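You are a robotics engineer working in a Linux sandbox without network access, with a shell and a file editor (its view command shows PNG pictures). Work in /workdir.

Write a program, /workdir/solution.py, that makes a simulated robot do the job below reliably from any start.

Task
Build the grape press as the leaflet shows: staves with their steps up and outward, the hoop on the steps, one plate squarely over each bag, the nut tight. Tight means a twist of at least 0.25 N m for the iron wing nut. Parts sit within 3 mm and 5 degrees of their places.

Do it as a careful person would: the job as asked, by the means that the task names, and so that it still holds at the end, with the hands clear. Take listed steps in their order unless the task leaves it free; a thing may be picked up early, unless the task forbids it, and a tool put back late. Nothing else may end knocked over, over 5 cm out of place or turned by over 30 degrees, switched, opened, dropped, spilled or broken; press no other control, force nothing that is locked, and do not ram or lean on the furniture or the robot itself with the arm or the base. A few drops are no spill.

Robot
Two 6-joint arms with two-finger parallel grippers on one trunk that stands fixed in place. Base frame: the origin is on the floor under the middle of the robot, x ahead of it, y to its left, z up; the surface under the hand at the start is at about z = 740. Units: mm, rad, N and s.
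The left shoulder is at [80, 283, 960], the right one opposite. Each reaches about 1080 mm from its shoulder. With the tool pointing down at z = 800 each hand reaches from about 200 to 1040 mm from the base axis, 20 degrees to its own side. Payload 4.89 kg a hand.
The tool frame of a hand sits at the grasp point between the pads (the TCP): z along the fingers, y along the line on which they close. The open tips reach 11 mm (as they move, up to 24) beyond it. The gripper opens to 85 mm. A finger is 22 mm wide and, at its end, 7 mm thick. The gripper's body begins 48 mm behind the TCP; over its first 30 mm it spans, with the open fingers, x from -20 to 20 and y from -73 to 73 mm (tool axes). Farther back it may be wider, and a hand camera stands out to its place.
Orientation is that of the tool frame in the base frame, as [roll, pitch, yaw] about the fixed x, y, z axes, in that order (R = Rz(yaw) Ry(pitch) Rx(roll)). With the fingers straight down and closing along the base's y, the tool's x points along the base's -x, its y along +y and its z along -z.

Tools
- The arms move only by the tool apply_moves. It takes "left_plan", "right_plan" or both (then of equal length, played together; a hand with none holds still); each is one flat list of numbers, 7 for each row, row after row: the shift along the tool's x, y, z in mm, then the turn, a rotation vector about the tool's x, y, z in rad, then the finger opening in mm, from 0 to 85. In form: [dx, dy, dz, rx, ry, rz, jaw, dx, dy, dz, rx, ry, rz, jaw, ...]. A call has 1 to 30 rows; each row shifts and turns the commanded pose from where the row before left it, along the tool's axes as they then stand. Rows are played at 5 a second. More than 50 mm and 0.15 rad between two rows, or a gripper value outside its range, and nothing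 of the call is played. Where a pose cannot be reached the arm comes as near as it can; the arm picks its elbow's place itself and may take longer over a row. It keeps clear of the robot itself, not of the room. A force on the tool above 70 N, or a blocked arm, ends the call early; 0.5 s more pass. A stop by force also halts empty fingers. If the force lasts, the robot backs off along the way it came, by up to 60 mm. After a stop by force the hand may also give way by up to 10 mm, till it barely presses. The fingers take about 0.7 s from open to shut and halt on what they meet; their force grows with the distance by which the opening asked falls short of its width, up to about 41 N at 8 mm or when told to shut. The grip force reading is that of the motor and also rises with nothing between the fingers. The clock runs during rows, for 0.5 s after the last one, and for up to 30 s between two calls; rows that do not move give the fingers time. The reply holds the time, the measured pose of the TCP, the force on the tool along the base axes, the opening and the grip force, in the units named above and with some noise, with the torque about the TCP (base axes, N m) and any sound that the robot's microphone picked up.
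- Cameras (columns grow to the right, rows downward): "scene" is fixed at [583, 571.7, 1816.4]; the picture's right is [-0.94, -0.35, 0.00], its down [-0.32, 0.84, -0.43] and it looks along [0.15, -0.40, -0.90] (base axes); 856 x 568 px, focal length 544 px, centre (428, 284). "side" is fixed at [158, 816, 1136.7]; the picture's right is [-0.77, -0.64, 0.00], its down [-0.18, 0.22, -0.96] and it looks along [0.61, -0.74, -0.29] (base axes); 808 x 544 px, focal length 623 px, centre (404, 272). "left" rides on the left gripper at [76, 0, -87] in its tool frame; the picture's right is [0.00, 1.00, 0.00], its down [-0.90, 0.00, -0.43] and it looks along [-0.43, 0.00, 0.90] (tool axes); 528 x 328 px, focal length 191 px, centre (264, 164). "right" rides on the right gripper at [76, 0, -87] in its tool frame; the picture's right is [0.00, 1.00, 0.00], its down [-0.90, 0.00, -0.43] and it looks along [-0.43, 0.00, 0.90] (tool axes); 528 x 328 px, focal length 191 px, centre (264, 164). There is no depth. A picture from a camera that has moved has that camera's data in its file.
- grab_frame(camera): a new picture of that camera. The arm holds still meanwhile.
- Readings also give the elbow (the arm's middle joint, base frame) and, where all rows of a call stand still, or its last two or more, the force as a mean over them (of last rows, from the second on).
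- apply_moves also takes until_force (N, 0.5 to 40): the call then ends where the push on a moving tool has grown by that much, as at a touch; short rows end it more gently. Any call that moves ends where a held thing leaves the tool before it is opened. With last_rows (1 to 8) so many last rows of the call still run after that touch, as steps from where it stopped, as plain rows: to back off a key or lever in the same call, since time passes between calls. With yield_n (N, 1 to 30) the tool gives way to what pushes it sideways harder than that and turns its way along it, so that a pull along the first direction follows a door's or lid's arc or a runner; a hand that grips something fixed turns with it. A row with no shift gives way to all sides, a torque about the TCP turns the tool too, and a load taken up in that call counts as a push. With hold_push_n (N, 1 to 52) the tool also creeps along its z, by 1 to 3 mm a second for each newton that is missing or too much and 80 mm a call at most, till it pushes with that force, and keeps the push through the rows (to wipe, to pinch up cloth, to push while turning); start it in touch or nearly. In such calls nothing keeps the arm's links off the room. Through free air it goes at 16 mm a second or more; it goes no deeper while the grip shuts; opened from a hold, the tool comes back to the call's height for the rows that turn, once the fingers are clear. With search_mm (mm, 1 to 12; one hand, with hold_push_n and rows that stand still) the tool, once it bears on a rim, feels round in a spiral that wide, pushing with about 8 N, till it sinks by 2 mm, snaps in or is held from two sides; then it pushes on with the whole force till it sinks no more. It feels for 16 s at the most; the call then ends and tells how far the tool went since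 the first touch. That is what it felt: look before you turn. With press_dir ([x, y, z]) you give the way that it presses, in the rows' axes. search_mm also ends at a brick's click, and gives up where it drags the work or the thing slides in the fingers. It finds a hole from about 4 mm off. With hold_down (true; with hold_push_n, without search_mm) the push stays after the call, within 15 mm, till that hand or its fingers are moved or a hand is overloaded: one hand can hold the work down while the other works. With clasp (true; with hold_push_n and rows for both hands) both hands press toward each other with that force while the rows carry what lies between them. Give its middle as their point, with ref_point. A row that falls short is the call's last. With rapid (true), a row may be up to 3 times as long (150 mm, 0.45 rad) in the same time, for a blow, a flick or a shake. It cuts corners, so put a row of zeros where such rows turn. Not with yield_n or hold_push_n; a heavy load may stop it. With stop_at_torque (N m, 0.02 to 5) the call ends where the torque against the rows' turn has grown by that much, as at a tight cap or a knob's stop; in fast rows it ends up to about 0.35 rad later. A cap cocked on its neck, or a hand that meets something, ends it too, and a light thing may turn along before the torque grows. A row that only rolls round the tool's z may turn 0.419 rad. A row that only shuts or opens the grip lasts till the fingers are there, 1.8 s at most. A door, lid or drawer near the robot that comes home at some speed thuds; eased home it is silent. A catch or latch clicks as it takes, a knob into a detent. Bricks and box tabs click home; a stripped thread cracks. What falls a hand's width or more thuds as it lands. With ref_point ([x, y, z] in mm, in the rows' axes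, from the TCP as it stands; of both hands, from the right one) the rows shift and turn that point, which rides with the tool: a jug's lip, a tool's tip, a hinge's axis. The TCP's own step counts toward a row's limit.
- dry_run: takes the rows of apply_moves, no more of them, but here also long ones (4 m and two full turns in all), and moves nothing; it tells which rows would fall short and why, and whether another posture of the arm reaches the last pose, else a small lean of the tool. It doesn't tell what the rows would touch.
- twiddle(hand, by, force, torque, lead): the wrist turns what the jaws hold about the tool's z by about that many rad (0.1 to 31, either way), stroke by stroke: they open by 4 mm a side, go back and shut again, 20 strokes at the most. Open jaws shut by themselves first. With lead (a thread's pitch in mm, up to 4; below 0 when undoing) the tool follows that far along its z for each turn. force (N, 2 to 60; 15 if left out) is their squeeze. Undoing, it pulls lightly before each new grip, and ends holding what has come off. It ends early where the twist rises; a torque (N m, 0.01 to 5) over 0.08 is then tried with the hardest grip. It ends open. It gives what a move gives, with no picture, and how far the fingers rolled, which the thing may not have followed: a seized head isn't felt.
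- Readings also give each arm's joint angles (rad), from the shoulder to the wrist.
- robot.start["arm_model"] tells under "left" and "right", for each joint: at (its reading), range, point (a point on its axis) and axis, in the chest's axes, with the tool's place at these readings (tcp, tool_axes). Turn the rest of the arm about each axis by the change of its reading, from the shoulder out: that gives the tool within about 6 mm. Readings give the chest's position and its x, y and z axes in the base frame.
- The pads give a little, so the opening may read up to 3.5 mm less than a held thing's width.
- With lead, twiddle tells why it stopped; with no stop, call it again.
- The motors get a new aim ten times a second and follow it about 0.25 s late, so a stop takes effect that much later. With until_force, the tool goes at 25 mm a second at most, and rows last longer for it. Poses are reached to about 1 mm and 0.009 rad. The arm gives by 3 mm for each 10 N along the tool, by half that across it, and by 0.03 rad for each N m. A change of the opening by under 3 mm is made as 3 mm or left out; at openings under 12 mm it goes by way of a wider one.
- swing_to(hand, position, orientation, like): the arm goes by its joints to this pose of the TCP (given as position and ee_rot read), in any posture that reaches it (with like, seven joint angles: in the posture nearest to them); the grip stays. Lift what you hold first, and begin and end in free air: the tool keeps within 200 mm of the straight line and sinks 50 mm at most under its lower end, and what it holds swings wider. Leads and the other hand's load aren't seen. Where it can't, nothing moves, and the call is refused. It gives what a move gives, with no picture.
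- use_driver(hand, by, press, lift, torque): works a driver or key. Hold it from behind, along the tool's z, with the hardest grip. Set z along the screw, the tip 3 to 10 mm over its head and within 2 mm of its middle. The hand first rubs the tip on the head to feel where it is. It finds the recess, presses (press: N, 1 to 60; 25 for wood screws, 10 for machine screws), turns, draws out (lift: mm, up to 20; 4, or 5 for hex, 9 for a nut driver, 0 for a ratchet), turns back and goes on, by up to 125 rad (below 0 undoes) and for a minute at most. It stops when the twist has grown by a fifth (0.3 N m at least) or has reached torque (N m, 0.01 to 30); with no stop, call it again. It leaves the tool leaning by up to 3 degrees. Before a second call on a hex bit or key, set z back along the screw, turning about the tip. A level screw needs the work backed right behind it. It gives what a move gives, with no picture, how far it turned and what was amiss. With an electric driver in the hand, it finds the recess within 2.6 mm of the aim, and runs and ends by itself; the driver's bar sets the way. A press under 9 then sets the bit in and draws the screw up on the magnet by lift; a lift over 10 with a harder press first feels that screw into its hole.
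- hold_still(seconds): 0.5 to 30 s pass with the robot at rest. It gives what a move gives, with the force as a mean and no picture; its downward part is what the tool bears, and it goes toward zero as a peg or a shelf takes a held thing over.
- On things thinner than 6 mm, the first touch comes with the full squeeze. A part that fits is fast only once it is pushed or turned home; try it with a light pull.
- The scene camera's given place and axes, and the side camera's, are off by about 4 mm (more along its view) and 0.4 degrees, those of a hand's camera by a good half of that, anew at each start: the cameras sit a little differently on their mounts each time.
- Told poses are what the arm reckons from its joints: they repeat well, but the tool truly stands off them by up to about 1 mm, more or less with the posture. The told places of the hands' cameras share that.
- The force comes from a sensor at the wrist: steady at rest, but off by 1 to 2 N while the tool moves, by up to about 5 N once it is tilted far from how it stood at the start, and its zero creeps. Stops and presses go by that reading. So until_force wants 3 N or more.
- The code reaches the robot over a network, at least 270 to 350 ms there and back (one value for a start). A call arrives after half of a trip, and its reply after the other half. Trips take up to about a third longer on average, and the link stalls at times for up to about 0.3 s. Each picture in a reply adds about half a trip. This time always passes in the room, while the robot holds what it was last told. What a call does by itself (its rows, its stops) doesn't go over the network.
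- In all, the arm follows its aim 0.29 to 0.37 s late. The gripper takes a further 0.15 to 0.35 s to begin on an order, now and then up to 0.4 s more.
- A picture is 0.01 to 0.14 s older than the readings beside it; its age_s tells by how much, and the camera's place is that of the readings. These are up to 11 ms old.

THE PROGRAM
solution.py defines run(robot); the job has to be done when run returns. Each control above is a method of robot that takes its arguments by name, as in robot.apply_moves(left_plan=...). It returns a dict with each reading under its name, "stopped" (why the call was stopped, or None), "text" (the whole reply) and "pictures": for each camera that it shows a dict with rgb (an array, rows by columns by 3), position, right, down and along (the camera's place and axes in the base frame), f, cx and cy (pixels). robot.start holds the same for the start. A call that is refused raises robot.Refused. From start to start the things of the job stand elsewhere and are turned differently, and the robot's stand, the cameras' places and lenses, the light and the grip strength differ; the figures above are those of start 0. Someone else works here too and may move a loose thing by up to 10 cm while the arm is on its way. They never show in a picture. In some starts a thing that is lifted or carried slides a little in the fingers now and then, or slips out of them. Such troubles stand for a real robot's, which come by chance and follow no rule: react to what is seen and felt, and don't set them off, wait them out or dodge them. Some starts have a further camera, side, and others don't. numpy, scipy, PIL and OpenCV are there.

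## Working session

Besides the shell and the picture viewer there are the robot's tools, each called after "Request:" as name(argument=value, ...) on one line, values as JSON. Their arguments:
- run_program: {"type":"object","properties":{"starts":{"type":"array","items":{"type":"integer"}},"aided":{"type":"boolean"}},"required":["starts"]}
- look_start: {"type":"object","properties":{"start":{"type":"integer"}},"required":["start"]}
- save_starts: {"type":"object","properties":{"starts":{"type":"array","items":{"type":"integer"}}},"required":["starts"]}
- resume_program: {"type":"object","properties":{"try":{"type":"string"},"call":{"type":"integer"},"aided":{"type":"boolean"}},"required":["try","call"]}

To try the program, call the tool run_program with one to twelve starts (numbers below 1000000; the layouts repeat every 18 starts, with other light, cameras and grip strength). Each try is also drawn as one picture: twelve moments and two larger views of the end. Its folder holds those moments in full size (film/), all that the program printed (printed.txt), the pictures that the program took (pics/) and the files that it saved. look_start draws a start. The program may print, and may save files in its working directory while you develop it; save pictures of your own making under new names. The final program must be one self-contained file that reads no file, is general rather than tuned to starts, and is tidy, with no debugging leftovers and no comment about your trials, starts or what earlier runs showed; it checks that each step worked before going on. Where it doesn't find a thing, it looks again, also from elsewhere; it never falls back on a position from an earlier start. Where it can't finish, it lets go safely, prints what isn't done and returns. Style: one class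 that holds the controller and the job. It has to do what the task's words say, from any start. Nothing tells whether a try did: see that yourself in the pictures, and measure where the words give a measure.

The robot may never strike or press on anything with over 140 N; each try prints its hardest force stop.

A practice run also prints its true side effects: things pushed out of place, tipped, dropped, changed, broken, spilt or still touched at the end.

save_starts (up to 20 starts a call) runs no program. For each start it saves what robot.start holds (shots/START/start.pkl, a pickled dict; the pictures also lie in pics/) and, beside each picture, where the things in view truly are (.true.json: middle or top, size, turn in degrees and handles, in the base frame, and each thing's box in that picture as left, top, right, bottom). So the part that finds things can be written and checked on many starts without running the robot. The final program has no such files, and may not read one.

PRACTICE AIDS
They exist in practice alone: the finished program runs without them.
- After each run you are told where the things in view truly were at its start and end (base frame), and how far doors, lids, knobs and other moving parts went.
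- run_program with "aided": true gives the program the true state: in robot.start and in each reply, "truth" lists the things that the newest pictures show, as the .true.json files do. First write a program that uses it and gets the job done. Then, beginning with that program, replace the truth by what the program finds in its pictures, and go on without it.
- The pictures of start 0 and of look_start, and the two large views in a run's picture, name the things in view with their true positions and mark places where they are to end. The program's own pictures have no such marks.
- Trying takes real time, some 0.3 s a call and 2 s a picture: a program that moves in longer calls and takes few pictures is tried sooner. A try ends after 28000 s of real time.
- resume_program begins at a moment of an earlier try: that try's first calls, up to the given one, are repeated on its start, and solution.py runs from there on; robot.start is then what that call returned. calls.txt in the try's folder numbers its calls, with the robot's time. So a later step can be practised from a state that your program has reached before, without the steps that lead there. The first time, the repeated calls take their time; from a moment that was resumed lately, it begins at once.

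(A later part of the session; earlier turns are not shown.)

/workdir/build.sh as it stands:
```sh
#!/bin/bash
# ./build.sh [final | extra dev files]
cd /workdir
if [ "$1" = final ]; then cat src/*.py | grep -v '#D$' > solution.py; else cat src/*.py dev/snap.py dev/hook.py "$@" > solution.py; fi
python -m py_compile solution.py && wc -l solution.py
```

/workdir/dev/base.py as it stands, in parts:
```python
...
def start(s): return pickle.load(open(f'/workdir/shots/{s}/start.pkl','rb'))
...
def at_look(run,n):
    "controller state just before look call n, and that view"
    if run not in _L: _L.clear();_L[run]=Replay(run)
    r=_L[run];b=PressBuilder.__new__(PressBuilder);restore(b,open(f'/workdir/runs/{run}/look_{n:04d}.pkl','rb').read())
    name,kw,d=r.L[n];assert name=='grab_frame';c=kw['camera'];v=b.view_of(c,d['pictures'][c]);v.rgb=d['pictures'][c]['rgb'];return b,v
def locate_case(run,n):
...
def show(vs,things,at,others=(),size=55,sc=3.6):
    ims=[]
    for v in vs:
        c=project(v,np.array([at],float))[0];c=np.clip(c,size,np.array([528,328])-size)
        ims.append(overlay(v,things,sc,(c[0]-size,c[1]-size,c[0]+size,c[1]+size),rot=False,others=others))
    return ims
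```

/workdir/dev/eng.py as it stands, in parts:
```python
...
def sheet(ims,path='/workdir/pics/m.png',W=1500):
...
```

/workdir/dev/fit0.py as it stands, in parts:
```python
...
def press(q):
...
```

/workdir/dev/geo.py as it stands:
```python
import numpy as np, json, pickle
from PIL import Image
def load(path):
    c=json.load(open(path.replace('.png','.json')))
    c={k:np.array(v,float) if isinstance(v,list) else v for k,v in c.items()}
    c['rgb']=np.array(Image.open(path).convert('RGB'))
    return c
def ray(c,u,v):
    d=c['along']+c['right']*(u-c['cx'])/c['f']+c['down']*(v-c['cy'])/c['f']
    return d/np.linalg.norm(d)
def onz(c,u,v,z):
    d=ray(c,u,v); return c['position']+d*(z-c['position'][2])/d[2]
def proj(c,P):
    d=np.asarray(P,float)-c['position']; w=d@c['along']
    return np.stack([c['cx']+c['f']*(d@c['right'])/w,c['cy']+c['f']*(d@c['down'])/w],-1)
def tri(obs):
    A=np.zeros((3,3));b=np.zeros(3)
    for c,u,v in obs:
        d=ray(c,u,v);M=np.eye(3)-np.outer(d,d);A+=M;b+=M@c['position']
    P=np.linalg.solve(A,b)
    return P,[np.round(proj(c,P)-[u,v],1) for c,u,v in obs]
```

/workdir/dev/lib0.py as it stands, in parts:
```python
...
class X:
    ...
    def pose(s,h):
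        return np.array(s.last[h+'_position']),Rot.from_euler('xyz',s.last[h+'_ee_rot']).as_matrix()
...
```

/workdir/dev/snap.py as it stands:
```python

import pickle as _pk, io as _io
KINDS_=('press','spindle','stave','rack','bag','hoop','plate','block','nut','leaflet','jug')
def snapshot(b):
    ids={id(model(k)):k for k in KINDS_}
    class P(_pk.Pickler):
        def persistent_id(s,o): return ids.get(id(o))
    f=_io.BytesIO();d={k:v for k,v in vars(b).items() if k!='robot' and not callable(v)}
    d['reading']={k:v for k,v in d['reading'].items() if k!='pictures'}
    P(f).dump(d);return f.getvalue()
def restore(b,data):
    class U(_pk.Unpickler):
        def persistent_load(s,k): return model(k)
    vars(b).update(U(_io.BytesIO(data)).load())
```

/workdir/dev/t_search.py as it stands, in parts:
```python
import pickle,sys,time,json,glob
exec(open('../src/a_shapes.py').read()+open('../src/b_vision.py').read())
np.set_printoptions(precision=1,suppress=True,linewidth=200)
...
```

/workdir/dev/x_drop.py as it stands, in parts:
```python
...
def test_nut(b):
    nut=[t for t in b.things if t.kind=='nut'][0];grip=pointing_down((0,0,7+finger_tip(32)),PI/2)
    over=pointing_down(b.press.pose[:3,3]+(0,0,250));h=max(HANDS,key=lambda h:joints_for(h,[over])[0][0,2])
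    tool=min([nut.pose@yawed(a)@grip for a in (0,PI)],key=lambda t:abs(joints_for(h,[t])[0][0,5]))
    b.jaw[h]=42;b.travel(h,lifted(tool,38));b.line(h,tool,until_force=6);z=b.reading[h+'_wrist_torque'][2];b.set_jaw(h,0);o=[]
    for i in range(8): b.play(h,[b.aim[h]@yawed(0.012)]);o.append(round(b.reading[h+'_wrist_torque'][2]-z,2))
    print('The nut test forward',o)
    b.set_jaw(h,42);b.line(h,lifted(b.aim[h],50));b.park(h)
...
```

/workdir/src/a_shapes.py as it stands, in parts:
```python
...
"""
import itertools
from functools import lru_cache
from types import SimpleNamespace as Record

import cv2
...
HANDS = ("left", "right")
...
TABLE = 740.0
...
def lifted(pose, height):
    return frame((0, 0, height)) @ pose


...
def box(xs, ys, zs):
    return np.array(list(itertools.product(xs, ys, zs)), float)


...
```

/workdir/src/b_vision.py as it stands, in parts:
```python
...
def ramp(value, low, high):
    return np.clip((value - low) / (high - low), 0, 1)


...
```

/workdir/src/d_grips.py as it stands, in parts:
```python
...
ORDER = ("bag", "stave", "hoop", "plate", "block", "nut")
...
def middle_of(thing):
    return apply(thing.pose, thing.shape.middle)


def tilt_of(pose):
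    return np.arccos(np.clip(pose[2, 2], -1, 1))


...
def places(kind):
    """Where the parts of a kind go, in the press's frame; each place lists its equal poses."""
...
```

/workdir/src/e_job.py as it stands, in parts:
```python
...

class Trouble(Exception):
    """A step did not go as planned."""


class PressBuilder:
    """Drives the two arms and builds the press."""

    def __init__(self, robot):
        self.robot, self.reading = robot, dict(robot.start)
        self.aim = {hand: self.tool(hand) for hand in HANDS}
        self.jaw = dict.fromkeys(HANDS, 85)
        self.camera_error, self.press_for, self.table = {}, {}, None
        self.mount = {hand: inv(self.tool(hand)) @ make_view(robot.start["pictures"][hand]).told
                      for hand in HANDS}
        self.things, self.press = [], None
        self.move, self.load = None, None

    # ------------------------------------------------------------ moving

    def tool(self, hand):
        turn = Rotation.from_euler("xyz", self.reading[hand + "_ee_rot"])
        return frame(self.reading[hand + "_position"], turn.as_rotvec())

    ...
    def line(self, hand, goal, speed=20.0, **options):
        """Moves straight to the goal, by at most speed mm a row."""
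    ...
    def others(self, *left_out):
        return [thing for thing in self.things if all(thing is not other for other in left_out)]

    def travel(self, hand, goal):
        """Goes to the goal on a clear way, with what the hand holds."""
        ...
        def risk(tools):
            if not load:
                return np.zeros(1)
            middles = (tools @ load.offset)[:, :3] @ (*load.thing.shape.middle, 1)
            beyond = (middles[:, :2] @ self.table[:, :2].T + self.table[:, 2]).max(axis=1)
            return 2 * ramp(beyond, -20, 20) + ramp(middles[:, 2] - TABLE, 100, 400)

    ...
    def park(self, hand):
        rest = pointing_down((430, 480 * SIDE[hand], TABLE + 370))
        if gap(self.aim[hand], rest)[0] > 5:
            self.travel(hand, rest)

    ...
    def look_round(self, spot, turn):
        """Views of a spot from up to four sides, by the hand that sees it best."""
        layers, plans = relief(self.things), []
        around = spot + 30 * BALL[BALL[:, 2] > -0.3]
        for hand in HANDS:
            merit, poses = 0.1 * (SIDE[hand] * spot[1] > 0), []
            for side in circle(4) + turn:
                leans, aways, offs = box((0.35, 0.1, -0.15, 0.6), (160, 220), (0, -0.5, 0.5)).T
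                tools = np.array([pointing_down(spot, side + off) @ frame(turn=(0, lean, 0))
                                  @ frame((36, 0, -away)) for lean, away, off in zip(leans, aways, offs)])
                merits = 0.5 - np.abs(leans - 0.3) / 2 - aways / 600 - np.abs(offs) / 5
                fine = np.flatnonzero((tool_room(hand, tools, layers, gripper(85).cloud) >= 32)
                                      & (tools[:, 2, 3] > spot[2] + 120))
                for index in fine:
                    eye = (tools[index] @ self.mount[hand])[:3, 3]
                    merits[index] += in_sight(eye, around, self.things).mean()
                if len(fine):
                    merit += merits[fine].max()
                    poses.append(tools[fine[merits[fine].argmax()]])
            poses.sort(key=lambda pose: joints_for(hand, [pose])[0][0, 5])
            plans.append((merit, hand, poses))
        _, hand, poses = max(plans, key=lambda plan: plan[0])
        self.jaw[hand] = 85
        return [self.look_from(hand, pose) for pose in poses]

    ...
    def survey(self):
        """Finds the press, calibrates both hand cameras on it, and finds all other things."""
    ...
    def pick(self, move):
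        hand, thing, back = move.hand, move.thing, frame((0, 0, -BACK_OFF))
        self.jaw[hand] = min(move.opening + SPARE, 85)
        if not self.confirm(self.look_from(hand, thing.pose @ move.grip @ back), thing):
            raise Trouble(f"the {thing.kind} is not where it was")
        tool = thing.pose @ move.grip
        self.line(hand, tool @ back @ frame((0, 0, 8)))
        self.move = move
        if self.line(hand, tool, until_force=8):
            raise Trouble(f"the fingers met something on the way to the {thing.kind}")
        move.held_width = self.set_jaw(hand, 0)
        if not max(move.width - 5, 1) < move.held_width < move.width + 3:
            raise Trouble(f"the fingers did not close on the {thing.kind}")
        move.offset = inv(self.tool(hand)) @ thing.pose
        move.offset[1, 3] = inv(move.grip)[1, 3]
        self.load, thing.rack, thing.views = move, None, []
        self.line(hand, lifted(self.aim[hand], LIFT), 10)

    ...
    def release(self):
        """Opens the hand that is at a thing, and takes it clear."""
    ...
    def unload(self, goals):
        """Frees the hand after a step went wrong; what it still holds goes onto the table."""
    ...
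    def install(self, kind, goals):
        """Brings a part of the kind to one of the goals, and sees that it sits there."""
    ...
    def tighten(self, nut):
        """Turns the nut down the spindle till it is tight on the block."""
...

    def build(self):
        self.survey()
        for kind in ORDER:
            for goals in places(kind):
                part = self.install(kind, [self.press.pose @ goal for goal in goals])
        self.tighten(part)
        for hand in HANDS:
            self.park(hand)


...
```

```bash
cd /workdir && cat > /tmp/a.py <<'E'
import pickle
L=pickle.load(open('runs/017_start10/log.pkl','rb'))
d=L[151][2]
for t in d['truth']: print(t)
E
python /tmp/a.py | cut -c1-420 | head -8; cat dev/mkres.py dev/res.py; sed -n '/^#28[0-9] /,/^#300/p' runs/017_start15/printed.txt | cut -c1-200 | head -40
```

```text
{'name': 'stave', 'centre': [499.0, 175.0, 796.0], 'size': [14.0, 29.0, 100.0], 'yaw': -167.0, 'tilt': 0, 'foot_top_z': [746.0, 846.0]}
{'name': 'stave', 'centre': [544.0, 186.0, 796.0], 'size': [14.0, 29.0, 100.0], 'yaw': -167.0, 'tilt': 0, 'foot_top_z': [746.0, 846.0]}
{'name': 'stave', 'centre': [589.0, 196.0, 796.0], 'size': [14.0, 29.0, 100.0], 'yaw': -167.0, 'tilt': 0, 'foot_top_z': [746.0, 846.0]}
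{'name': 'stave', 'centre': [633.0, 207.0, 796.0], 'size': [14.0, 29.0, 100.0], 'yaw': -167.0, 'tilt': 0, 'foot_top_z': [746.0, 846.0]}
{'name': 'stave', 'centre': [723.0, 70.0, 835.0], 'size': [14.0, 29.0, 100.0], 'yaw': 15.0, 'tilt': 0, 'foot_top_z': [785.0, 885.0]}
{'name': 'stave', 'centre': [704.0, 104.0, 835.0], 'size': [14.0, 29.0, 100.0], 'yaw': 45.0, 'tilt': 0, 'foot_top_z': [785.0, 885.0]}
{'name': 'stave', 'centre': [556.0, -112.0, 796.0], 'size': [14.0, 29.0, 100.0], 'yaw': -168.0, 'tilt': 0, 'foot_top_z': [746.0, 846.0]}
{'name': 'stave', 'centre': [601.0, -102.0, 796.0], 'size': [14.0, 29.0, 100.0], 'yaw': -168.0, 'tilt': 0, 'foot_top_z': [746.0, 846.0]}
# mkres.py statefile  -> dev/res.py with the state embedded
import sys,base64,zlib
d=base64.b64encode(zlib.compress(open(sys.argv[1],'rb').read())).decode()
open('/workdir/dev/res.py','w').write(f'''
def resumed(robot):
    import base64,zlib
    b=PressBuilder.__new__(PressBuilder);restore(b,zlib.decompress(base64.b64decode("{d}")));b.robot=robot
    b.reading.update({{k:v for k,v in robot.start.items() if k!='pictures'}});return b
''')
print(len(d))

def resumed(robot):
    import base64,zlib
    b=PressBuilder.__new__(PressBuilder);restore(b,zlib.decompress(base64.b64decode("eJzVWAlYU1cWBllFRhGp21iNU3XAYkxIWLW+J6AZi4BCqTpsBnjwgtnMgixVQRChPkXaWKVMtViXMlrqUDdEfVEoLoNLrYpbLaKIFRSwOFqlMPdtIQQCaOtX+r4veTf3nHvu///vnHvvS6r5xsipJuS1XOOIWSkQYYxIGqchfyhVMrkcidEEYOYqJFGlWdgywMRE5cXiu7uyOTZiJFYVKZcpRSqRTOrFCuW7eLI9nIHRk811ZnHBxXYJp7wQJFIhAwNDeWwu35nFYXOcWUSTNsfKFNEIsHLYLrSxY+gyhUipilTJFEvVlAuHR/pQ34xXnEIEkCoil4liVKgXy9WF7coYhEo5MwGHzaV642UiqYollMaJESUIOoXDdnUBuMCdx++A4Mkjvl09yW93Lml3dXFlOImjZMuIwa6ebODC4/NI2jw3MEu4jUIUh3ZSx41PuoEQ7s4sT+DkwjjpxJkCIvA8yOk5fHJSVw/GiZGIyyaJu5GRdPMYiARMHDIO15304+jmMtCJ7wKeI2PpJBTTbaAUh83nkQAIVZgn5eZO3DxcKczuwA7Cct10/GihXNy5pAI8Lp+4c3lcHptDO7HIeZQsoVgsW8YSslRqhZQljJKpVSwVirBUMpn470pWMksWS2rA4RPEQBK6AQmiUUSpYulJTShD8aaU5jA+wkSSBBGARk8YncmsIrAbdDC94eEazFSlEcDL95KFgv2lU+prwjWOAjj5ZiW4zgKn5jxwfSqAc8PIHgQbpFcDlPPAsYfm168eJzChL10PgulVBOkLnc6j4ul8oZ955IVgQ7tUCDVkCxFr7CG9hib5tqDIIQXB7LuWCyD2LkwRszOsGY0AKqHmpyfTzwdyMry6PH/HneBnAvzyneCn566N0APaRkwKZoZ+kX9RZfPOUtD424XaxTOzwahKWhy9YiLjaf0pegJYvZQWciMcS1wINrhzVVFaZgRS/vg90itWAK83JQcimK1+gVHRB47eeizh1D4BJI/yv9hc2CqAnj3MRRV7x4PHpFdplI4tFEgBdIdHz0GLAXTsWniUHPsopQXQtydywhyflAlwnfbDuqlBIP4sSi5saJdC1Oi0ZObrIj9048CsgjPadAFUQ4vdIX8LabEXQL8WvqgTr/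UF8r89wHbO4QgBbMIintp7OtId+sPyNkpGrbKI1lOTQQYE+ncuNYowLYkgVZfL601of72yI3xJvE20lw4m00AIcwd4Q7/O5i5+CIINFCokkRJZDCImdy9zIrHI1gAh9fDxRSWDC+89OijAM6vnWnxk56EX5kXNW7czN7uCRrG31SCslUjV/8gDW/gCXDjOln/8yz0IZqEAwiMME63VkewWG8dEAUw3SIT48zWiBue7iABqn33kfvA0u+5xk71QwY8lHvlBQDHLe/bpG7yvUREeS33+nVRaJICHDSGS9TRifDattcw31ylrgwCmG0AGCzmRIwxKOIB5KslwNxDggFF0kS39/BXMfjvpFEm6wMyyQc+c8gVdyknX6DAJVA9tZkYv/ak7cyqzECytpxvyaMqMYObCRJEup7pmBd6khxJf+LHqSPyK533OqU7mXkZDjBnv3sz0dvj5FE7mhLgIKTP9Q4BPdqupH+MzRT+fLZViUQxVOdnUhWBmqmg5VaapjxnxGuiNJ8KSXiYHEttlpH7V6cDpJoS6hdEBl8ZDSaAzMyh1+iJqUBXECkIUGsomg1UU4zfmnpgngMqS/wdHfxahV2W/zGdXgKoAVXa8NcfFfS3oGd/O/sf9XWAUtVUhKKd/1xfqaVhZ2u4rayad89qlZVT6vpQ5AqOeqjbpr3TyJ8+kth7SvFJKL9Kqq9TccIKPXumssKahxdt1Z141kjbHMYcWuTm1HSOot9GigjoVVYVmtjKt6qYAalwZdaBo+fsvV1Q9j4YYM96tWderC4Pz9LOZ/tHNcoCgfnrVhPobUSOMEh9BA7vUz2imAjrNONqgeg3o9ABIrcamvuQJmNr3m8DOLt20TqB1mAHOM54LEYxNbHgvGQY2W+uzMc1yokA7iDkGDSEPZBJEKGV1HIXw7cyxRnekbKbOdAhmRx0hDEZA1YRZvh2cNegGdJM5871Jv1iyRFKWAsDksRwpDVChNMZJg60ioJKhWDKpDjcrGiX23xhWVBJLqGRJ1NEocV8GPkLlEiRmGukZLZNIQBTgBo4pCEsKwotFiJIJBKYD/MUiKeJMDI4VKoBUMmkc8UM3URw4LWJjDEDyWY6kwP0Jo6GQnv1RSEOQbn8GkPx+CFKNmQlFEr3DLTZcqpbIk9iR0TIFwpaoxSqRUKEQJmkw20gFEi2TKlUKdbRK87EGsyA9NZiVNIZy+VjjZ7Ja42MapVmjCdI4+pn6mfuZZ2rQdZhFjCpJjhCDBsR6aLKzKLsZZjpdExAQ8G47uMgvPxOVJirbJzVu+YWS9vZGHDv44uzuH/hQ0akHu055eEHkDnUrGbYtSm5KuMWH4JXWt4EfFPd5HnLu2VjoLLEatCyHmx++2TbJwwu3Gz3MMtR0HGSJCr4j4pEbVngubNLj1QRpAAzmFIJiaA7BC83tzOqTzlzQT7tlUlM13uPCkA1Q+J1HJm1tjdDsYnz7poMzpzfM3SblzsuAw+j+C5QfHjze/P6mHQXTzUKurjm+rhK3DHPgTdpZMF2b8Xlb/UWlZysRHDBZEFw14P2h6/vEBDzkeOEy8jiV7cdHt/hNVmO20UIJohBGIgqFTEGZjBHNAzTqV45puQeErtmec8BmqxL3P1u/8+djgfiMf1xccuCnFnxD3uVB325RQuaHHH+oA37Jt4WBwcVcfELpCfWIkgfQXyM/+XD/6UBo8rNNP4liuNChB0lNbcDv4Wj7CS+O/4L3hQa6pSeER6fmNP9MpEJLSmRE6RLoeWLNlWNrnaDZmUVepjkPcZwbJFxRugS/OEtZQ/j5H5e7vO3Ah9gPPPYWVJtqsS1V7XWoE/5kygiJ6zg+PntM/k0ita6OHzG8POEv2r4JPVCuQJRK4lW7d03P8MvuEjPM3n/tPddqPsTEqpRMnOsUmAHT/Tjjx9hhS/5M+dp8yBgS8sZa06fU6FlT5eKJdcTM12O17ZbNPN1TYpKX7ocYP8Yuf49KXsM526nkfSmE4G1AJYwSI93U4VA/MxKo92ZTE5PrtUXJQ4Mf4VVvtqQNlV/C2dKpc4d9pYQ37TDl+YCCCZ64b8XT5LVQwplzA6NTlsPt1RmawLxGKNfmcuEofjmkibuXar8pV/vNE27uRvEjqGZN0/CxV76Hgnwvp37olKvl2D8+NubrXCjdQgqfBAX7UfEk9+Arqdp4V5ddEgccypwYGx5X1ohz4rKU3xamaW/YY49DRj/Ay3I+yS5eVQNF+eTaRC6Jh8tTQo7mHMOhRYtToQptI1R/WXl9mkO6NiI4xa5xEg492LLt2tiyRijhR+6uSdbpWhvvgp33k6tw89CoL8vLH0KVs58fOL1foi0Je3p+U1QjJNwhmn7o2Sncl103IC3tY21CwWCn2PwH0GBRkee0k7fxRA+bbUcffa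R9eyfpB31NjcNbm85772JlaL9DST9oCzUOr5T5nrw9LUd73uKdESdDD+Csb0JnFFc3QlHTk9x+efaBdojXuXffKLmI21yOnPWvvEfQ9xKZ0qpKoY3/YPzeQMUp3K2YxeOLGqGCPVMOqAckaqmlVCJTS1W9l8RpKze29MlY/KDpF8+G1TXgJ/e9FWSfeAO/xG8fyfs+CN7/ZKQXsWzUvWFeM3P/LNxhW8o7/JAgyKTJ99LgN/bjQY2Vk7LdQ/DAw5/NsAPjJjzfnWVf1wDZyYPgysoQ7W8vCSeXsqcVH0zGDx6e3mxd24BXKNKvFqbewOdCI54stgyGv3FZ2UKkuGWkraOlYjL+r3lzTBcJrHGTu63SezMaoH9fe8uuOssKf7tqDzkuTn20FcSB7DS1yeV9RKjGLFWoSBpHvouD8gBbq1KDDQkWSeRiJACs60q5MJrYbZ2CqJ19iUgaA/Zrcm0CdyUqBJsx83s+Zk6cITRoGWauEEYv0QQAi5gIEKCOQqupGOgdzEopB2GIQqztaM9H6/r7AoLeD0B/MqAiRoSxYkRFUmHavVDZR68Ld6h1QQftO/tC/OhXGEz3Q4wfY78SumAcf7PUCNSXXK27UjGLV8cRNMh7LxQ6Tal3XWg4VfxDpeGpqMPvyO6zw7PGL9O+JgpU1qG16P1e8Ke4lpY/Bku575DGPVtGSXT4zoTnH7mSsxqm+3HGj7Fbl5pKV7ojXfD9TtlkoVQJE8iyoFuvSMM2hgdf/nu2URri+DlNub690JjXVxrx1mDTNKASP4zoq413ALdXJDHhRdjVywfXGCWxbEFFyAKon5OY8VGm/Iog0yiJVb4+pWO8+jmJ9532WldVZRglsZ6rZdXw+zkJufba51Vx6UZJ5I19J3PX1H5OImuBmefVp2lGSWwfdLhePPm1krAhSfS6wl5/LJ5UPq8R/2LHohP+IWd0DG4V7R6aL8yA6X6c8WPsZ0JLNoe4C7U9MnjlFfYlHoExAhOWtI58WLvGKIFqjZ/Xqoywngn0/RH4/KY8MkZiWqb3nMrlmUZJnNh23M25JqJ/kwguyEra/cZqoySCruaPqt+6uH+TEB05V/jhV+lGSXj/eGWE9lwv9fBHk0ircrgumrXKKAnevaHDN/4a1b9JbH78T5s5P6QaJTHh4VyHeOeY10gCs4gSy8gDLNPqhYqCftm5ZvBSlDZmQTFnkfGXIl/Lz9yxUUVdju+dqPiu7SMVsMj+YW9ufQTZWWXwTqqiTtlUqxeV747OTyH+5xs/xDGx1F+sA/gp5+uZC9/PgFlUP15L+zH2D6IPHhZ4a7sQaNMnMPLDP4HKfQTZqSDXUQW5vveChNNMNv4KDjGOU9fv4N5eqIOm9KywvAD0pftxb9qPsTvxwmaNGHi85yz+nfXFrSIoHQ31pftxxu9164uZRQmp13Xi3ovC/2y+uf05AHXOxnbsf9KjdOAvpZc2t8/PgOl+PJT2Y+wF05P/W7up2ch/6k2QKXHLyvoTKNxHkJ0yeDeVwXt6z2C/JP4QoBukquK++HJltA66TXNk0sj3MmC6H/en/Rj7uu3eLwL963vO4N9Z39ezQryCvpg5KpPJiRSmGr1oPPjJ/KlTBt6CLgVGBJ+f2aCDU/mjQ+aK1tUw3Q8xfoy9fsqZcwcqUozA++3/mknV5J9/5L0HCjsAheMW50t2AMWibrlJ8kzSu2R4JNWPM36MfauRJ/CCfgIXDrdtXTwReykKCHoXvY2Zi2XCGE2Amv1/1ZsjVQ==")));b.robot=robot
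    b.reading.update({k:v for k,v in robot.start.items() if k!='pictures'});return b
#280 t683 l n3 [672.9  26.6 948.9] F [-0.4, 0.1, -1.5] w 43.2 0.0   
#281 t688 l n19 [ 429.7  479.8 1109.9] F [0.3, 0.9, -0.1] w 43.2 0.0   
#282 t692 r n19 [ 669.5  -29.8 1008.4] F [-0.7, 0.5, 0.0] w 85.3 0.1   
#283 grab_frame right
#284 t698 r n17 [ 689.9   -9.9 1007.9] F [0.6, 0.9, 0.6] w 85.3 0.1   
#285 grab_frame right
#286 t702 r n17 [ 669.2   11.8 1008.3] F [-0.1, 0.5, 0.7] w 85.3 0.2   
#287 grab_frame right
#288 t707 r n17 [ 648.4   -8.9 1007.5] F [-0.7, 1.7, -0.8] w 85.3 0.0   
#289 grab_frame right
   guess [  0.5    0.86   1.   503.79] [670.9  -8.5 828.6] [0.43 0.6  0.68] [ 0.44  0.52 -0.73]
   guess [  0.85   0.62   0.8  421.33] [666.6 -11.4 844.9] [0.32 0.4  0.86] [ 0.95 -0.16 -0.27]
   guess [  0.85   0.64   0.8  314.96] [666.8 -21.2 850. ] [0.12 0.27 0.95] [ 0.71 -0.7   0.11]
   guess [  0.85   0.63   0.79 434.18] [668.3 -11.1 840.3] [0.34 0.43 0.84] [ 0.93 -0.01 -0.37]
   guess [  0.85   0.59   0.79 478.93] [662.2 -16.1 855.2] [-0.36 -0.47 -0.81] [ 0.91 -0.37 -0.19]
   guess [  0.85   0.56   0.76 407.78] [663.6 -11.8 858.3] [0.3  0.31 0.9 ] [-0.87  0.47  0.13]
locate stave 0.86 [670.9   -8.5  828.59] [0.43 0.6  0.68] [ 0.44  0.52 -0.73] spot [669.59  -9.17 845.3 ]
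off place 19.93 158.1
MOVE stave left [649.44 -38.41 794.75] [ 620.43 -190.81  740.  ] w 28 grip [-12.79   0.    36.79] [ 0.71  0.   -0.71] cam [-0.71  0.   -0.71] cost 3.17 False
#290 t718 r n28 [ 430.9 -479.8 1110.3] F [0.2, 1.0, 0.8] w 85.3 0.0   
#291 t723 l n19 [626.6  11.4 893.6] F [0.2, 0.4, 0.5] w 43.2 0.1   
#292 t724 l n5 [658.  -20.4 878.7] F [-1.4, 0.4, 0.7] w 43.2 0.1   
#293 grab_frame left
confirm stave 0.64 0.64 127 [2.31 0.01]
#294 t727 l n2 [659.5 -20.2 869.2] F [-0.9, 0.0, -0.5] w 43.2 0.1   
#295 t729 l n4 [659.3 -22.4 826.9] F [-1.0, 0.2, 0.4] w 43.2 0.0 {'until_force': 8}  
#296 t732 l n1 [658.1 -21.6 827.1] F [-5.9, 5.6, 1.7] w 31.6 43.8   left_mean force: [-4.53, 4.04, 1.34] | right_mean force: [-0.13, 0.63, 0.19]
Trying again, as the fingers did not close on the stave.
#297 t734 l n1 [658.  -21.5 827.2] F [-0.8, 0.3, 0.4] w 37.1 0.0   left_mean force: [-0.88, 0.44, 0.47] | right_mean force: [-0.07, 0.68, 0.23]
#298 t735 l n5 [659.4 -20.2 877. ] F [-0.8, 0.8, -0.5] w 37.1 0.1   
#299 t738 l n4 [628.   12.1 891.7] F [-0.9, -0.4, 0.0] w 37.1 0.1   
#300 t742 l n20 [ 431.4  480.3 1110.7] F [-0.2, 0.4, 0.7] w 37.1 0.1   
```

```bash
cd /workdir && cat > /tmp/a.py <<'E'
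import pickle
for run,n in (('017_start10',151),('017_start15',289),('017_start15',293),('017_start12',87),('017_start14',161)):
    L=pickle.load(open(f'runs/{run}/log.pkl','rb'))
    d=L[n][2]
    for t in d['truth']:
        if t.get('tilt',0)>1: print(run,n,t)
E
python /tmp/a.py | cut -c1-420 | head -8; cat > /tmp/b.py <<'E'
exec(open('/workdir/dev/base.py').read())
b,t,vs=locate_case('017_start15',289)
b2,v=at_look('017_start15',293)
t2=[x for x in b2.things if x.kind=='stave' and tilt_of(x.pose)>0.3][0]
sheet(show(vs+[v],[t2],middle_of(t2),b2.others(t2),size=70,sc=3))
E
python /tmp/b.py; sed -n 1,200p dev/eng.py | grep -A12 'def sheet'
```

```text
017_start10 151 {'name': 'stave', 'centre': [721.0, -97.0, 769.0], 'size': [14.0, 29.0, 100.0], 'yaw': 95.0, 'tilt': 90, 'foot_top_z': [762.0, 776.0]}
017_start15 289 {'name': 'stave', 'centre': [668.0, -10.0, 829.0], 'size': [14.0, 29.0, 100.0], 'yaw': -107.0, 'tilt': 44, 'foot_top_z': [786.0, 872.0]}
017_start15 293 {'name': 'stave', 'centre': [668.0, -10.0, 829.0], 'size': [14.0, 29.0, 100.0], 'yaw': -107.0, 'tilt': 44, 'foot_top_z': [786.0, 872.0]}
017_start12 87 {'name': 'grape bag', 'centre': [526.0, 5.0, 762.0], 'size': [119.0, 44.0, 50.0], 'yaw': 58.0, 'tilt': 90, 'foot_top_z': [735.0, 789.0]}
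017_start14 161 {'name': 'grape bag', 'centre': [537.0, 83.0, 762.0], 'size': [119.0, 44.0, 50.0], 'yaw': 103.0, 'tilt': 90, 'foot_top_z': [735.0, 789.0]}
def sheet(ims,path='/workdir/pics/m.png',W=1500):
    x=y=h=0;pos=[]
    for i in ims:
        if x+i.shape[1]>W and x: x=0;y+=h+4;h=0
        pos.append((x,y));x+=i.shape[1]+4;h=max(h,i.shape[0])
    o=np.zeros((y+h,max(p[0]+i.shape[1] for p,i in zip(pos,ims)),3),np.uint8)
    for (x,y),i in zip(pos,ims): o[y:y+i.shape[0],x:x+i.shape[1]]=i
    cv2.imwrite(path,o[...,::-1])
```

View /workdir/pics/m.png

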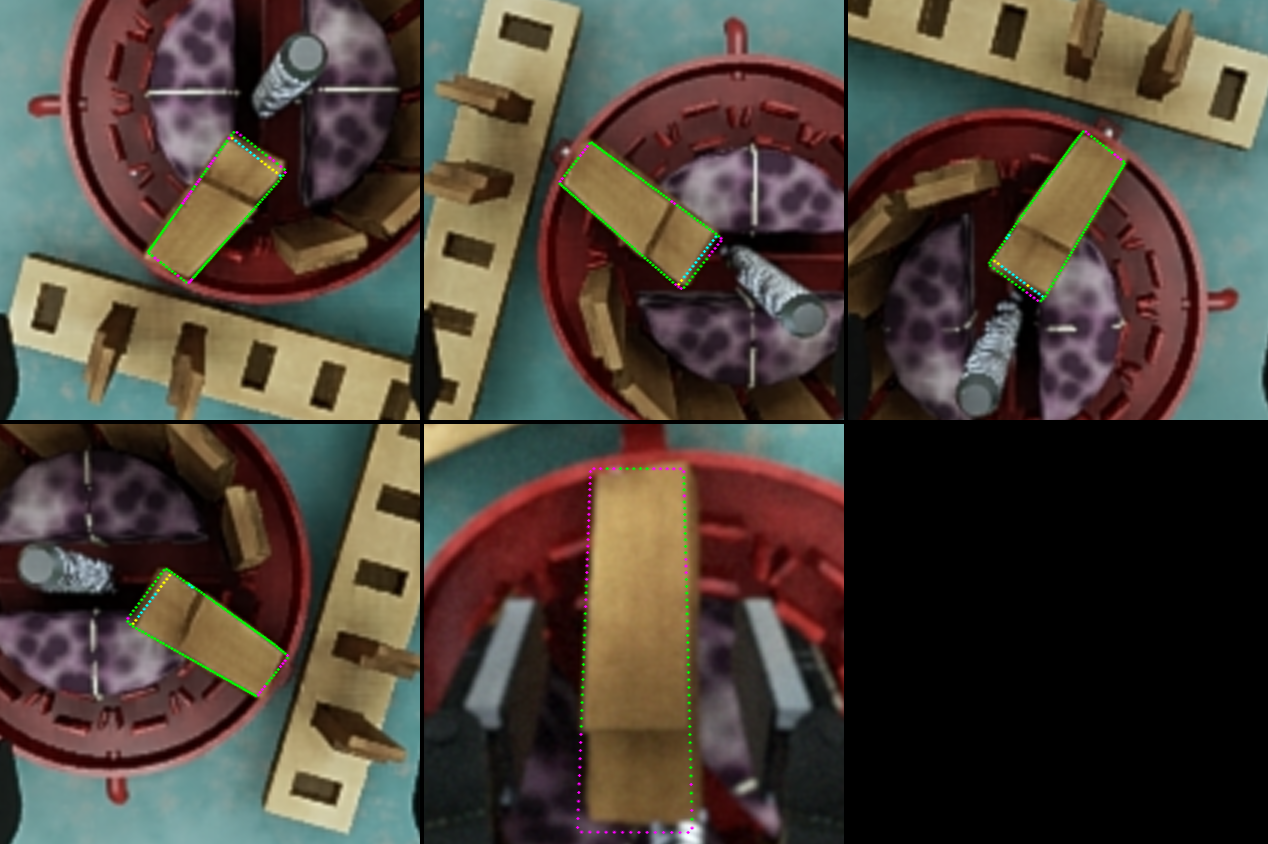

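```bash
cd /workdir && cp -r src src_v2 && python - <<'E'
import re
p='src/e_job.py';s=open(p).read()
def rep(a,b,n=1):
    global s
    assert s.count(a)>=1,a
    s=s.replace(a,b) if n==0 else s.replace(a,b,n)
rep('''class Trouble(Exception):
    """A step did not go as planned."""


''','')
rep('Trouble','RuntimeError',0)
rep('''    """Drives the two arms and builds the press."""''','''    """Drives the two arms and builds the press; a step that fails raises RuntimeError."""''')
rep('''        self.move, self.load = None, None

    # ---''','''        self.move, self.load = None, None
        self.troubles = (RuntimeError, robot.Refused)

    # ---''')
rep('except RuntimeError as trouble','except self.troubles as trouble',0)
rep('''box((0.35, 0.1, -0.15, 0.6), (160, 220), (0, -0.5, 0.5)).T''','''box((-0.3, -0.1, 0.1, 0.35), (150, 210), (0, -0.5, 0.5)).T''')
rep('''merits = 0.5 - np.abs(leans - 0.3) / 2 - aways / 600 - np.abs(offs) / 5''','''merits = 0.5 - leans / 2 - aways / 600 - np.abs(offs) / 5''')
rep('''            return 2 * ramp(beyond, -20, 20) + ramp(middles[:, 2] - TABLE, 100, 400)''','''            return (1 + 3 * ramp(beyond, -60, 20)) * ramp(middles[:, 2] - TABLE, 40, 240)''')
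rep('''        if not max(move.width - 5, 1) < move.held_width < move.width + 3:''','''        if not max(move.width - 5, 1) < move.held_width < move.width + (3 if move.final else 6):''')
rep('''    def build(self):
        self.survey()
        for kind in ORDER:
            for goals in places(kind):
                part = self.install(kind, [self.press.pose @ goal for goal in goals])
        self.tighten(part)
        for hand in HANDS:
            self.park(hand)
''','''    def withdraw(self):
        """Puts down what a hand still holds, and takes both hands clear."""
        with suppress(*self.troubles):
            if self.load:
                self.unload([])
        with suppress(*self.troubles):
            if self.load:
                hand = self.load.hand
                self.line(hand, lifted(self.aim[hand], TABLE - self.aim[hand][2, 3]), until_force=5)
        with suppress(*self.troubles):
            if self.move:
                self.release()
        for hand in HANDS:
            with suppress(*self.troubles):
                self.park(hand)

    def build(self):
        steps = [(kind, goals) for kind in ORDER for goals in places(kind)]
        try:
            self.survey()
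            while steps:
                kind, goals = steps[0]
                part = self.install(kind, [self.press.pose @ goal for goal in goals])
                del steps[0]
            self.tighten(part)
            print("The press is built and the nut is tight.")
        except self.troubles as trouble:
            left = Counter(kind for kind, _ in steps)
            print(f"Stopped, as {trouble}. Not done:",
                  *(f"{count} x {kind}," for kind, count in left.items()), "tightening the nut.")
        self.withdraw()
''')
open(p,'w').write(s)
p='src/a_shapes.py';s=open(p).read()
rep('import itertools\n','import itertools\nfrom collections import Counter\nfrom contextlib import suppress\n')
open(p,'w').write(s)
E
cat > dev/x_cases.py <<'E'

# ---- many injected slips, to collect cases for the recovery
def dev_run(robot):
    b=PressBuilder(robot);rng=np.random.default_rng(int(abs(robot.start['left_position'][0])*10+_time.time())%100000)
    play,seat=b.play,b.seat
    def my_seat():
        if rng.random()<DROP[b.load.thing.kind] and getattr(b.load.thing,'drops',0)<1:
            rows=[];b.play=lambda h,p,**o:rows.extend(p);aim=dict(b.aim);res=b.resume;b.resume=lambda h:None
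            try: b.travel(b.load.hand,lifted(b.load.goal,b.load.rise)@inv(b.load.offset))
            finally: b.play=play;b.resume=res;b.aim=aim
            k=max(1,int(len(rows)*rng.uniform(0.02,1.0)));h=b.load.hand;b.load.thing.drops=1
            play(h,rows[:k-1]);load,b.load=b.load,None;b.jaw[h]=min(load.width+8,85);play(h,rows[k-1:k]*1);b.jaw[h]=0;play(h,[b.aim[h]])
            load.thing.pose=b.tool(h)@load.offset
            print('The dev drop',load.thing.kind,f'{k}/{len(rows)} at',(middle_of(load.thing)-b.press.pose[:3,3]).round())
            raise RuntimeError('dev drop')
        return seat()
    b.seat=my_seat
    b.survey()
    for kind in ORDER:
        for goals in places(kind)[:KEEP.get(kind,99)]:
            try: part=b.install(kind,[b.press.pose@g for g in goals])
            except RuntimeError as e:
                print('The step FAILED:',e);b.withdraw()
                if kind not in ('stave',): return
                for t in b.things:
                    if t.kind==kind and not t.done and not t.rack: t.done=True
                if any(t.pose[2,3]<100 for t in b.things): b.things=[t for t in b.things if t.pose[2,3]>100]
        if KEEP.get(kind,99)<12: b.withdraw();return
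    b.tighten(part);b.withdraw()
    if globals().get('TEST_NUT'): test_nut(b)
DROP=dict(bag=0.9,stave=0.8,hoop=0.9,plate=0.9,block=0.9,nut=0.9);KEEP={}
E
sed -n '/^def test_nut/,$p' dev/x_drop.py >> dev/x_cases.py
sed -i 's/Trouble/RuntimeError/' dev/x_drop.py
sed -i 's/^TRIES=10//' src/e_job.py; grep -n "range(10)" src/e_job.py; ./build.sh final; cat dev/t_plan.py
```

```text
465:        for _ in range(10):
1553 solution.py
exec(open('/workdir/dev/base.py').read())
for run in sys.argv[1:]:
    t0=time.time();b=world(run);print(run,len(b.things),f'{time.time()-t0:.0f}s')
    for kind in ORDER:
        for goals in places(kind):
            t0=time.time();goals=[b.press.pose@g for g in goals];loose=[t for t in b.things if t.kind==kind and not t.done]
            for _ in range(3):
                m=b.choose(loose,goals);g=m.grip;loose=[m.thing]
                if m.cost>4.5 or _ or not m.final: print('  ',kind,m.hand,m.thing.pose[:2,3].round(),m.goal[:2,3].round(),'w',m.width,g[:3,3].round(),g[:3,2],'cam',g[:3,0],f'{m.cost:.2f} {time.time()-t0:.1f}s','' if m.final else 'RELAY')
                m.thing.pose=m.goal;m.thing.rack=None
                if m.final: m.thing.done=True;break
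```

Request:
run_program(starts=[35,18,19,20])

```text
start 35: the program ran to its end; ended at 1308 s after 541 calls; force stops 0; side effects: none; picture: runs/018_start35/film.png
truly, at the start (base frame, mm): stave middle [551.0, 227.0, 796.0], turned 180.0 degrees; stave middle [597.0, 226.0, 796.0], turned 180.0 degrees; stave middle [643.0, 226.0, 796.0], turned 180.0 degrees; stave middle [689.0, 226.0, 796.0], turned 180.0 degrees; stave middle [735.0, 225.0, 796.0], turned 180.0 degrees; stave middle [781.0, 225.0, 796.0], turned 180.0 degrees; stave middle [568.0, -118.0, 796.0], turned 175.0 degrees; stave middle [614.0, -122.0, 796.0], turned 175.0 degrees; stave middle [660.0, -126.0, 796.0], turned 175.0 degrees; stave middle [706.0, -131.0, 796.0], turned 175.0 degrees; stave middle [752.0, -135.0, 796.0], turned 175.0 degrees; stave middle [797.0, -139.0, 796.0], turned 175.0 degrees; iron hoop middle [727.0, 418.0, 748.0], turned -11.0 degrees; grape bag middle [539.0, 432.0, 765.0], turned 62.0 degrees; half plate middle [701.0, -263.0, 759.0], turned -94.0 degrees; grape bag middle [541.0, -254.0, 765.0], turned -91.0 degrees
truly, at the end (base frame, mm): stave middle [680.0, 123.0, 835.0], turned 105.0 degrees; stave middle [626.0, 30.0, 835.0], turned -166.0 degrees; stave middle [626.0, 70.0, 835.0], turned 165.0 degrees; stave middle [723.0, 131.0, 840.0], turned 75.0 degrees; stave middle [760.0, 109.0, 840.0], turned 45.0 degrees; stave middle [782.0, 72.0, 841.0], turned 15.0 degrees; stave middle [680.0, -24.0, 835.0], turned -105.0 degrees; stave middle [646.0, -4.0, 835.0], turned -135.0 degrees; stave middle [646.0, 104.0, 835.0], turned 135.0 degrees; stave middle [720.0, -24.0, 835.0], turned -75.0 degrees; stave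 middle [754.0, -4.0, 835.0], turned -45.0 degrees; stave middle [773.0, 30.0, 835.0], turned -15.0 degrees; iron hoop middle [700.0, 49.0, 872.0], turned -90.0 degrees; grape bag middle [661.0, 50.0, 810.0], turned 89.0 degrees; half plate middle [734.0, 51.0, 854.0], turned -91.0 degrees; grape bag middle [740.0, 51.0, 810.0], turned -89.0 degrees
Trying again, as the stave slipped out of the fingers.
Trying again, as the fingers did not close on the stave.
Trying again, as the nut has slid in the fingers.
The press is built and the nut is tight.

start 18: the program ran to its end; ended at 1104 s after 452 calls; force stops 0; side effects: none; picture: runs/018_start18/film.png
truly, at the start (base frame, mm): stave middle [689.0, 220.0, 796.0], turned 165.0 degrees; stave middle [733.0, 208.0, 796.0], turned 165.0 degrees; stave middle [778.0, 196.0, 796.0], turned 165.0 degrees; stave middle [822.0, 184.0, 796.0], turned 165.0 degrees; stave middle [867.0, 172.0, 796.0], turned 165.0 degrees; stave middle [911.0, 160.0, 796.0], turned 165.0 degrees; stave middle [650.0, -191.0, 796.0], turned -154.0 degrees; stave middle [691.0, -170.0, 796.0], turned -154.0 degrees; stave middle [732.0, -150.0, 796.0], turned -154.0 degrees; stave middle [774.0, -129.0, 796.0], turned -154.0 degrees; stave middle [815.0, -109.0, 796.0], turned -154.0 degrees; stave middle [856.0, -88.0, 796.0], turned -154.0 degrees; iron hoop middle [768.0, 419.0, 748.0], turned -20.0 degrees; grape bag middle [587.0, 307.0, 765.0], turned 79.0 degrees; half plate middle [878.0, -324.0, 759.0], turned -21.0 degrees; grape bag middle [656.0, -400.0, 765.0], turned -96.0 degrees
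truly, at the end (base frame, mm): stave middle [730.0, 74.0, 835.0], turned 105.0 degrees; stave middle [696.0, 54.0, 835.0], turned 135.0 degrees; stave middle [804.0, 53.0, 835.0], turned 45.0 degrees; stave middle [770.0, 74.0, 835.0], turned 75.0 degrees; stave middle [676.0, -20.0, 835.0], turned -165.0 degrees; stave middle [676.0, 20.0, 835.0], turned 165.0 degrees; stave middle [770.0, -74.0, 835.0], turned -75.0 degrees; stave middle [731.0, -74.0, 835.0], turned -105.0 degrees; stave middle [696.0, -54.0, 835.0], turned -135.0 degrees; stave middle [823.0, -19.0, 835.0], turned -15.0 degrees; stave middle [824.0, 20.0, 835.0], turned 15.0 degrees; stave middle [804.0, -54.0, 835.0], turned -45.0 degrees; iron hoop middle [750.0, 0.0, 871.0], turned -90.0 degrees; grape bag middle [710.0, -1.0, 810.0], turned 90.0 degrees; half plate middle [784.0, -1.0, 854.0], turned -90.0 degrees; grape bag middle [790.0, 1.0, 810.0], turned -90.0 degrees
The press is built and the nut is tight.

start 19: the program ran to its end; ended at 1227 s after 498 calls; force stops 0; side effects: none; picture: runs/018_start19/film.png
truly, at the start (base frame, mm): stave middle [765.0, 281.0, 796.0], turned 158.0 degrees; stave middle [808.0, 264.0, 796.0], turned 158.0 degrees; stave middle [851.0, 246.0, 796.0], turned 158.0 degrees; stave middle [893.0, 229.0, 796.0], turned 158.0 degrees; stave middle [936.0, 212.0, 796.0], turned 158.0 degrees; stave middle [979.0, 195.0, 796.0], turned 158.0 degrees; stave middle [642.0, -48.0, 796.0], turned -179.0 degrees; stave middle [688.0, -47.0, 796.0], turned -179.0 degrees; stave middle [734.0, -46.0, 796.0], turned -179.0 degrees; stave middle [780.0, -45.0, 796.0], turned -179.0 degrees; stave middle [826.0, -44.0, 796.0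], turned -179.0 degrees; stave middle [872.0, -43.0, 796.0], turned -179.0 degrees; iron hoop middle [851.0, 476.0, 748.0], turned -111.0 degrees; grape bag middle [668.0, 212.0, 765.0], turned -82.0 degrees; half plate middle [771.0, -223.0, 759.0], turned -89.0 degrees; grape bag middle [641.0, -194.0, 765.0], turned -92.0 degrees
truly, at the end (base frame, mm): stave middle [853.0, 154.0, 835.0], turned 45.0 degrees; stave middle [874.0, 120.0, 835.0], turned 15.0 degrees; stave middle [820.0, 173.0, 835.0], turned 75.0 degrees; stave middle [874.0, 81.0, 835.0], turned -15.0 degrees; stave middle [726.0, 80.0, 835.0], turned -165.0 degrees; stave middle [726.0, 120.0, 835.0], turned 165.0 degrees; stave middle [746.0, 46.0, 835.0], turned -135.0 degrees; stave middle [746.0, 153.0, 835.0], turned 135.0 degrees; stave middle [781.0, 26.0, 835.0], turned -105.0 degrees; stave middle [820.0, 26.0, 835.0], turned -75.0 degrees; stave middle [853.0, 46.0, 835.0], turned -45.0 degrees; stave middle [780.0, 173.0, 835.0], turned 105.0 degrees; iron hoop middle [800.0, 98.0, 872.0], turned -90.0 degrees; grape bag middle [760.0, 100.0, 810.0], turned 90.0 degrees; half plate middle [834.0, 100.0, 854.0], turned -90.0 degrees; grape bag middle [840.0, 100.0, 810.0], turned -90.0 degrees
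Trying again, as the bag is not where it was.
The press is built and the nut is tight.

start 20: the program ran to its end; ended at 694 s after 296 calls; force stops 0; side effects: none; picture: runs/018_start20/film.png
truly, at the start (base frame, mm): stave middle [554.0, 306.0, 796.0], turned 177.0 degrees; stave middle [600.0, 304.0, 796.0], turned 177.0 degrees; stave middle [646.0, 302.0, 796.0], turned 177.0 degrees; stave middle [692.0, 300.0, 796.0], turned 177.0 degrees; stave middle [738.0, 298.0, 796.0], turned 177.0 degrees; stave middle [784.0, 296.0, 796.0], turned 177.0 degrees; stave middle [511.0, -67.0, 796.0], turned -174.0 degrees; stave middle [557.0, -62.0, 796.0], turned -174.0 degrees; stave middle [603.0, -56.0, 796.0], turned -174.0 degrees; stave middle [649.0, -51.0, 796.0], turned -174.0 degrees; stave middle [694.0, -46.0, 796.0], turned -174.0 degrees; stave middle [740.0, -41.0, 796.0], turned -174.0 degrees; iron hoop middle [730.0, 471.0, 748.0], turned 93.0 degrees; grape bag middle [487.0, 131.0, 765.0], turned -92.0 degrees; half plate middle [730.0, -226.0, 759.0], turned -102.0 degrees; grape bag middle [502.0, -236.0, 765.0], turned -78.0 degrees
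truly, at the end (base frame, mm): stave middle [627.0, 173.0, 836.0], turned 105.0 degrees; stave middle [531.0, 75.0, 806.0], turned 20.0 degrees; stave middle [533.0, 130.0, 804.0], turned -9.0 degrees; stave middle [724.0, 119.0, 835.0], turned 15.0 degrees; stave middle [704.0, 154.0, 835.0], turned 46.0 degrees; stave middle [670.0, 173.0, 835.0], turned 75.0 degrees; stave middle [630.0, 26.0, 835.0], turned -105.0 degrees; stave middle [596.0, 46.0, 835.0], turned -135.0 degrees; stave middle [594.0, 156.0, 835.0], turned 135.0 degrees; stave middle [669.0, 26.0, 835.0], turned -75.0 degrees; stave middle [701.0, 48.0, 835.0], turned -45.0 degrees; stave middle [742.0, 77.0, 840.0], turned -16.0 degrees; iron hoop middle [641.0, 76.0, 827.0], turned 87.0 degrees; grape bag middle [610.0, 98.0, 810.0], turned 89.0 degrees; half plate middle [730.0, -226.0, 759.0], turned -102.0 degrees; grape bag middle [689.0, 98.0, 810.0], turned -88.0 degrees
Trying again, as the bag slipped out of the fingers.
Trying again, as the hoop has slid in the fingers.
Trying again, as there is no place to put the hoop down.
Trying again, as there is no place to put the hoop down.
Trying again, as there is no place to put the hoop down.
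Trying again, as there is no place to put the hoop down.
Trying again, as there is no place to put the hoop down.
Trying again, as there is no place to put the hoop down.
Trying again, as there is no place to put the hoop down.
Trying again, as there is no place to put the hoop down.
Trying again, as there is no place to put the hoop down.
Stopped, as a hoop is not in its place. Not done: 1 x hoop, 2 x plate, 1 x block, 1 x nut, tightening the nut.
```

View /workdir/runs/018_start20/film.png

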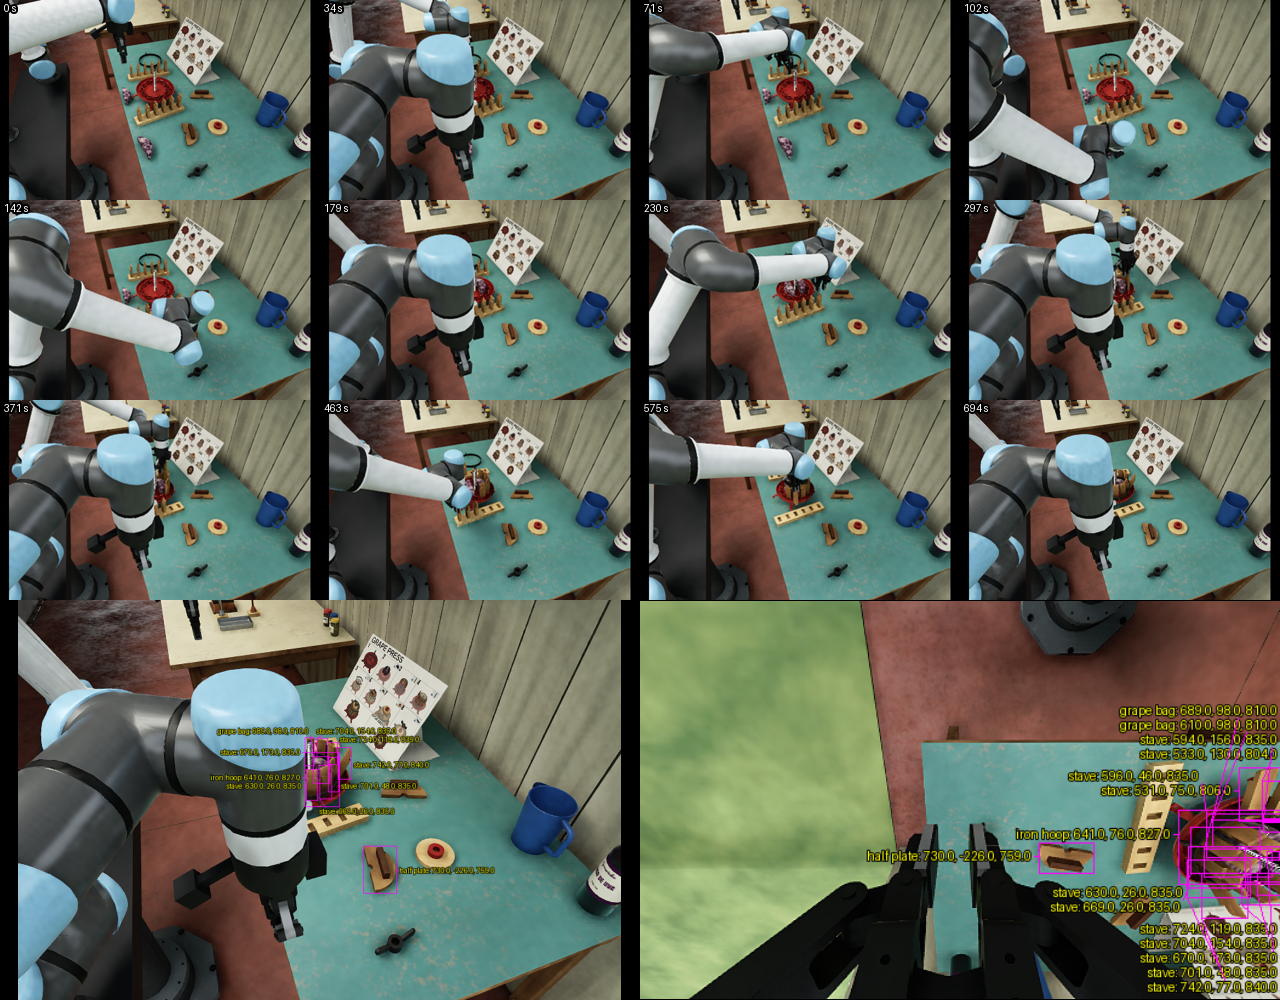

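```bash
cd /workdir; ls runs/018_start20 runs/018_start20/pics | tail -22 | tr '\n' ' '; tail -22 runs/018_start20/calls.txt | cut -c1-220
```

```text
272_right.json 272_right.png 282_right.json 282_right.png 288_right.json 288_right.png 291_left.json 291_left.png 300_left.json 300_left.png 306_left.json 306_left.png 308_left.json 308_left.png 317_left.json 317_left.png 323_left.json 323_left.png 326_left.json 326_left.png 334_left.json 334_left.png 275 649.8 s apply_moves
276 650.1 s grab_frame
277 651.8 s apply_moves
278 652.9 s apply_moves
279 655.7 s apply_moves
280 657.3 s apply_moves
281 659.3 s apply_moves
282 659.7 s grab_frame
283 661.9 s apply_moves
284 665.5 s apply_moves
285 665.9 s grab_frame
286 667.5 s apply_moves
287 670.3 s apply_moves
288 671.9 s apply_moves
289 674.0 s apply_moves
290 679.5 s apply_moves
291 682.3 s apply_moves
292 682.6 s grab_frame
293 685.7 s apply_moves
294 687.3 s apply_moves
295 689.3 s apply_moves
296 694.3 s apply_moves
```

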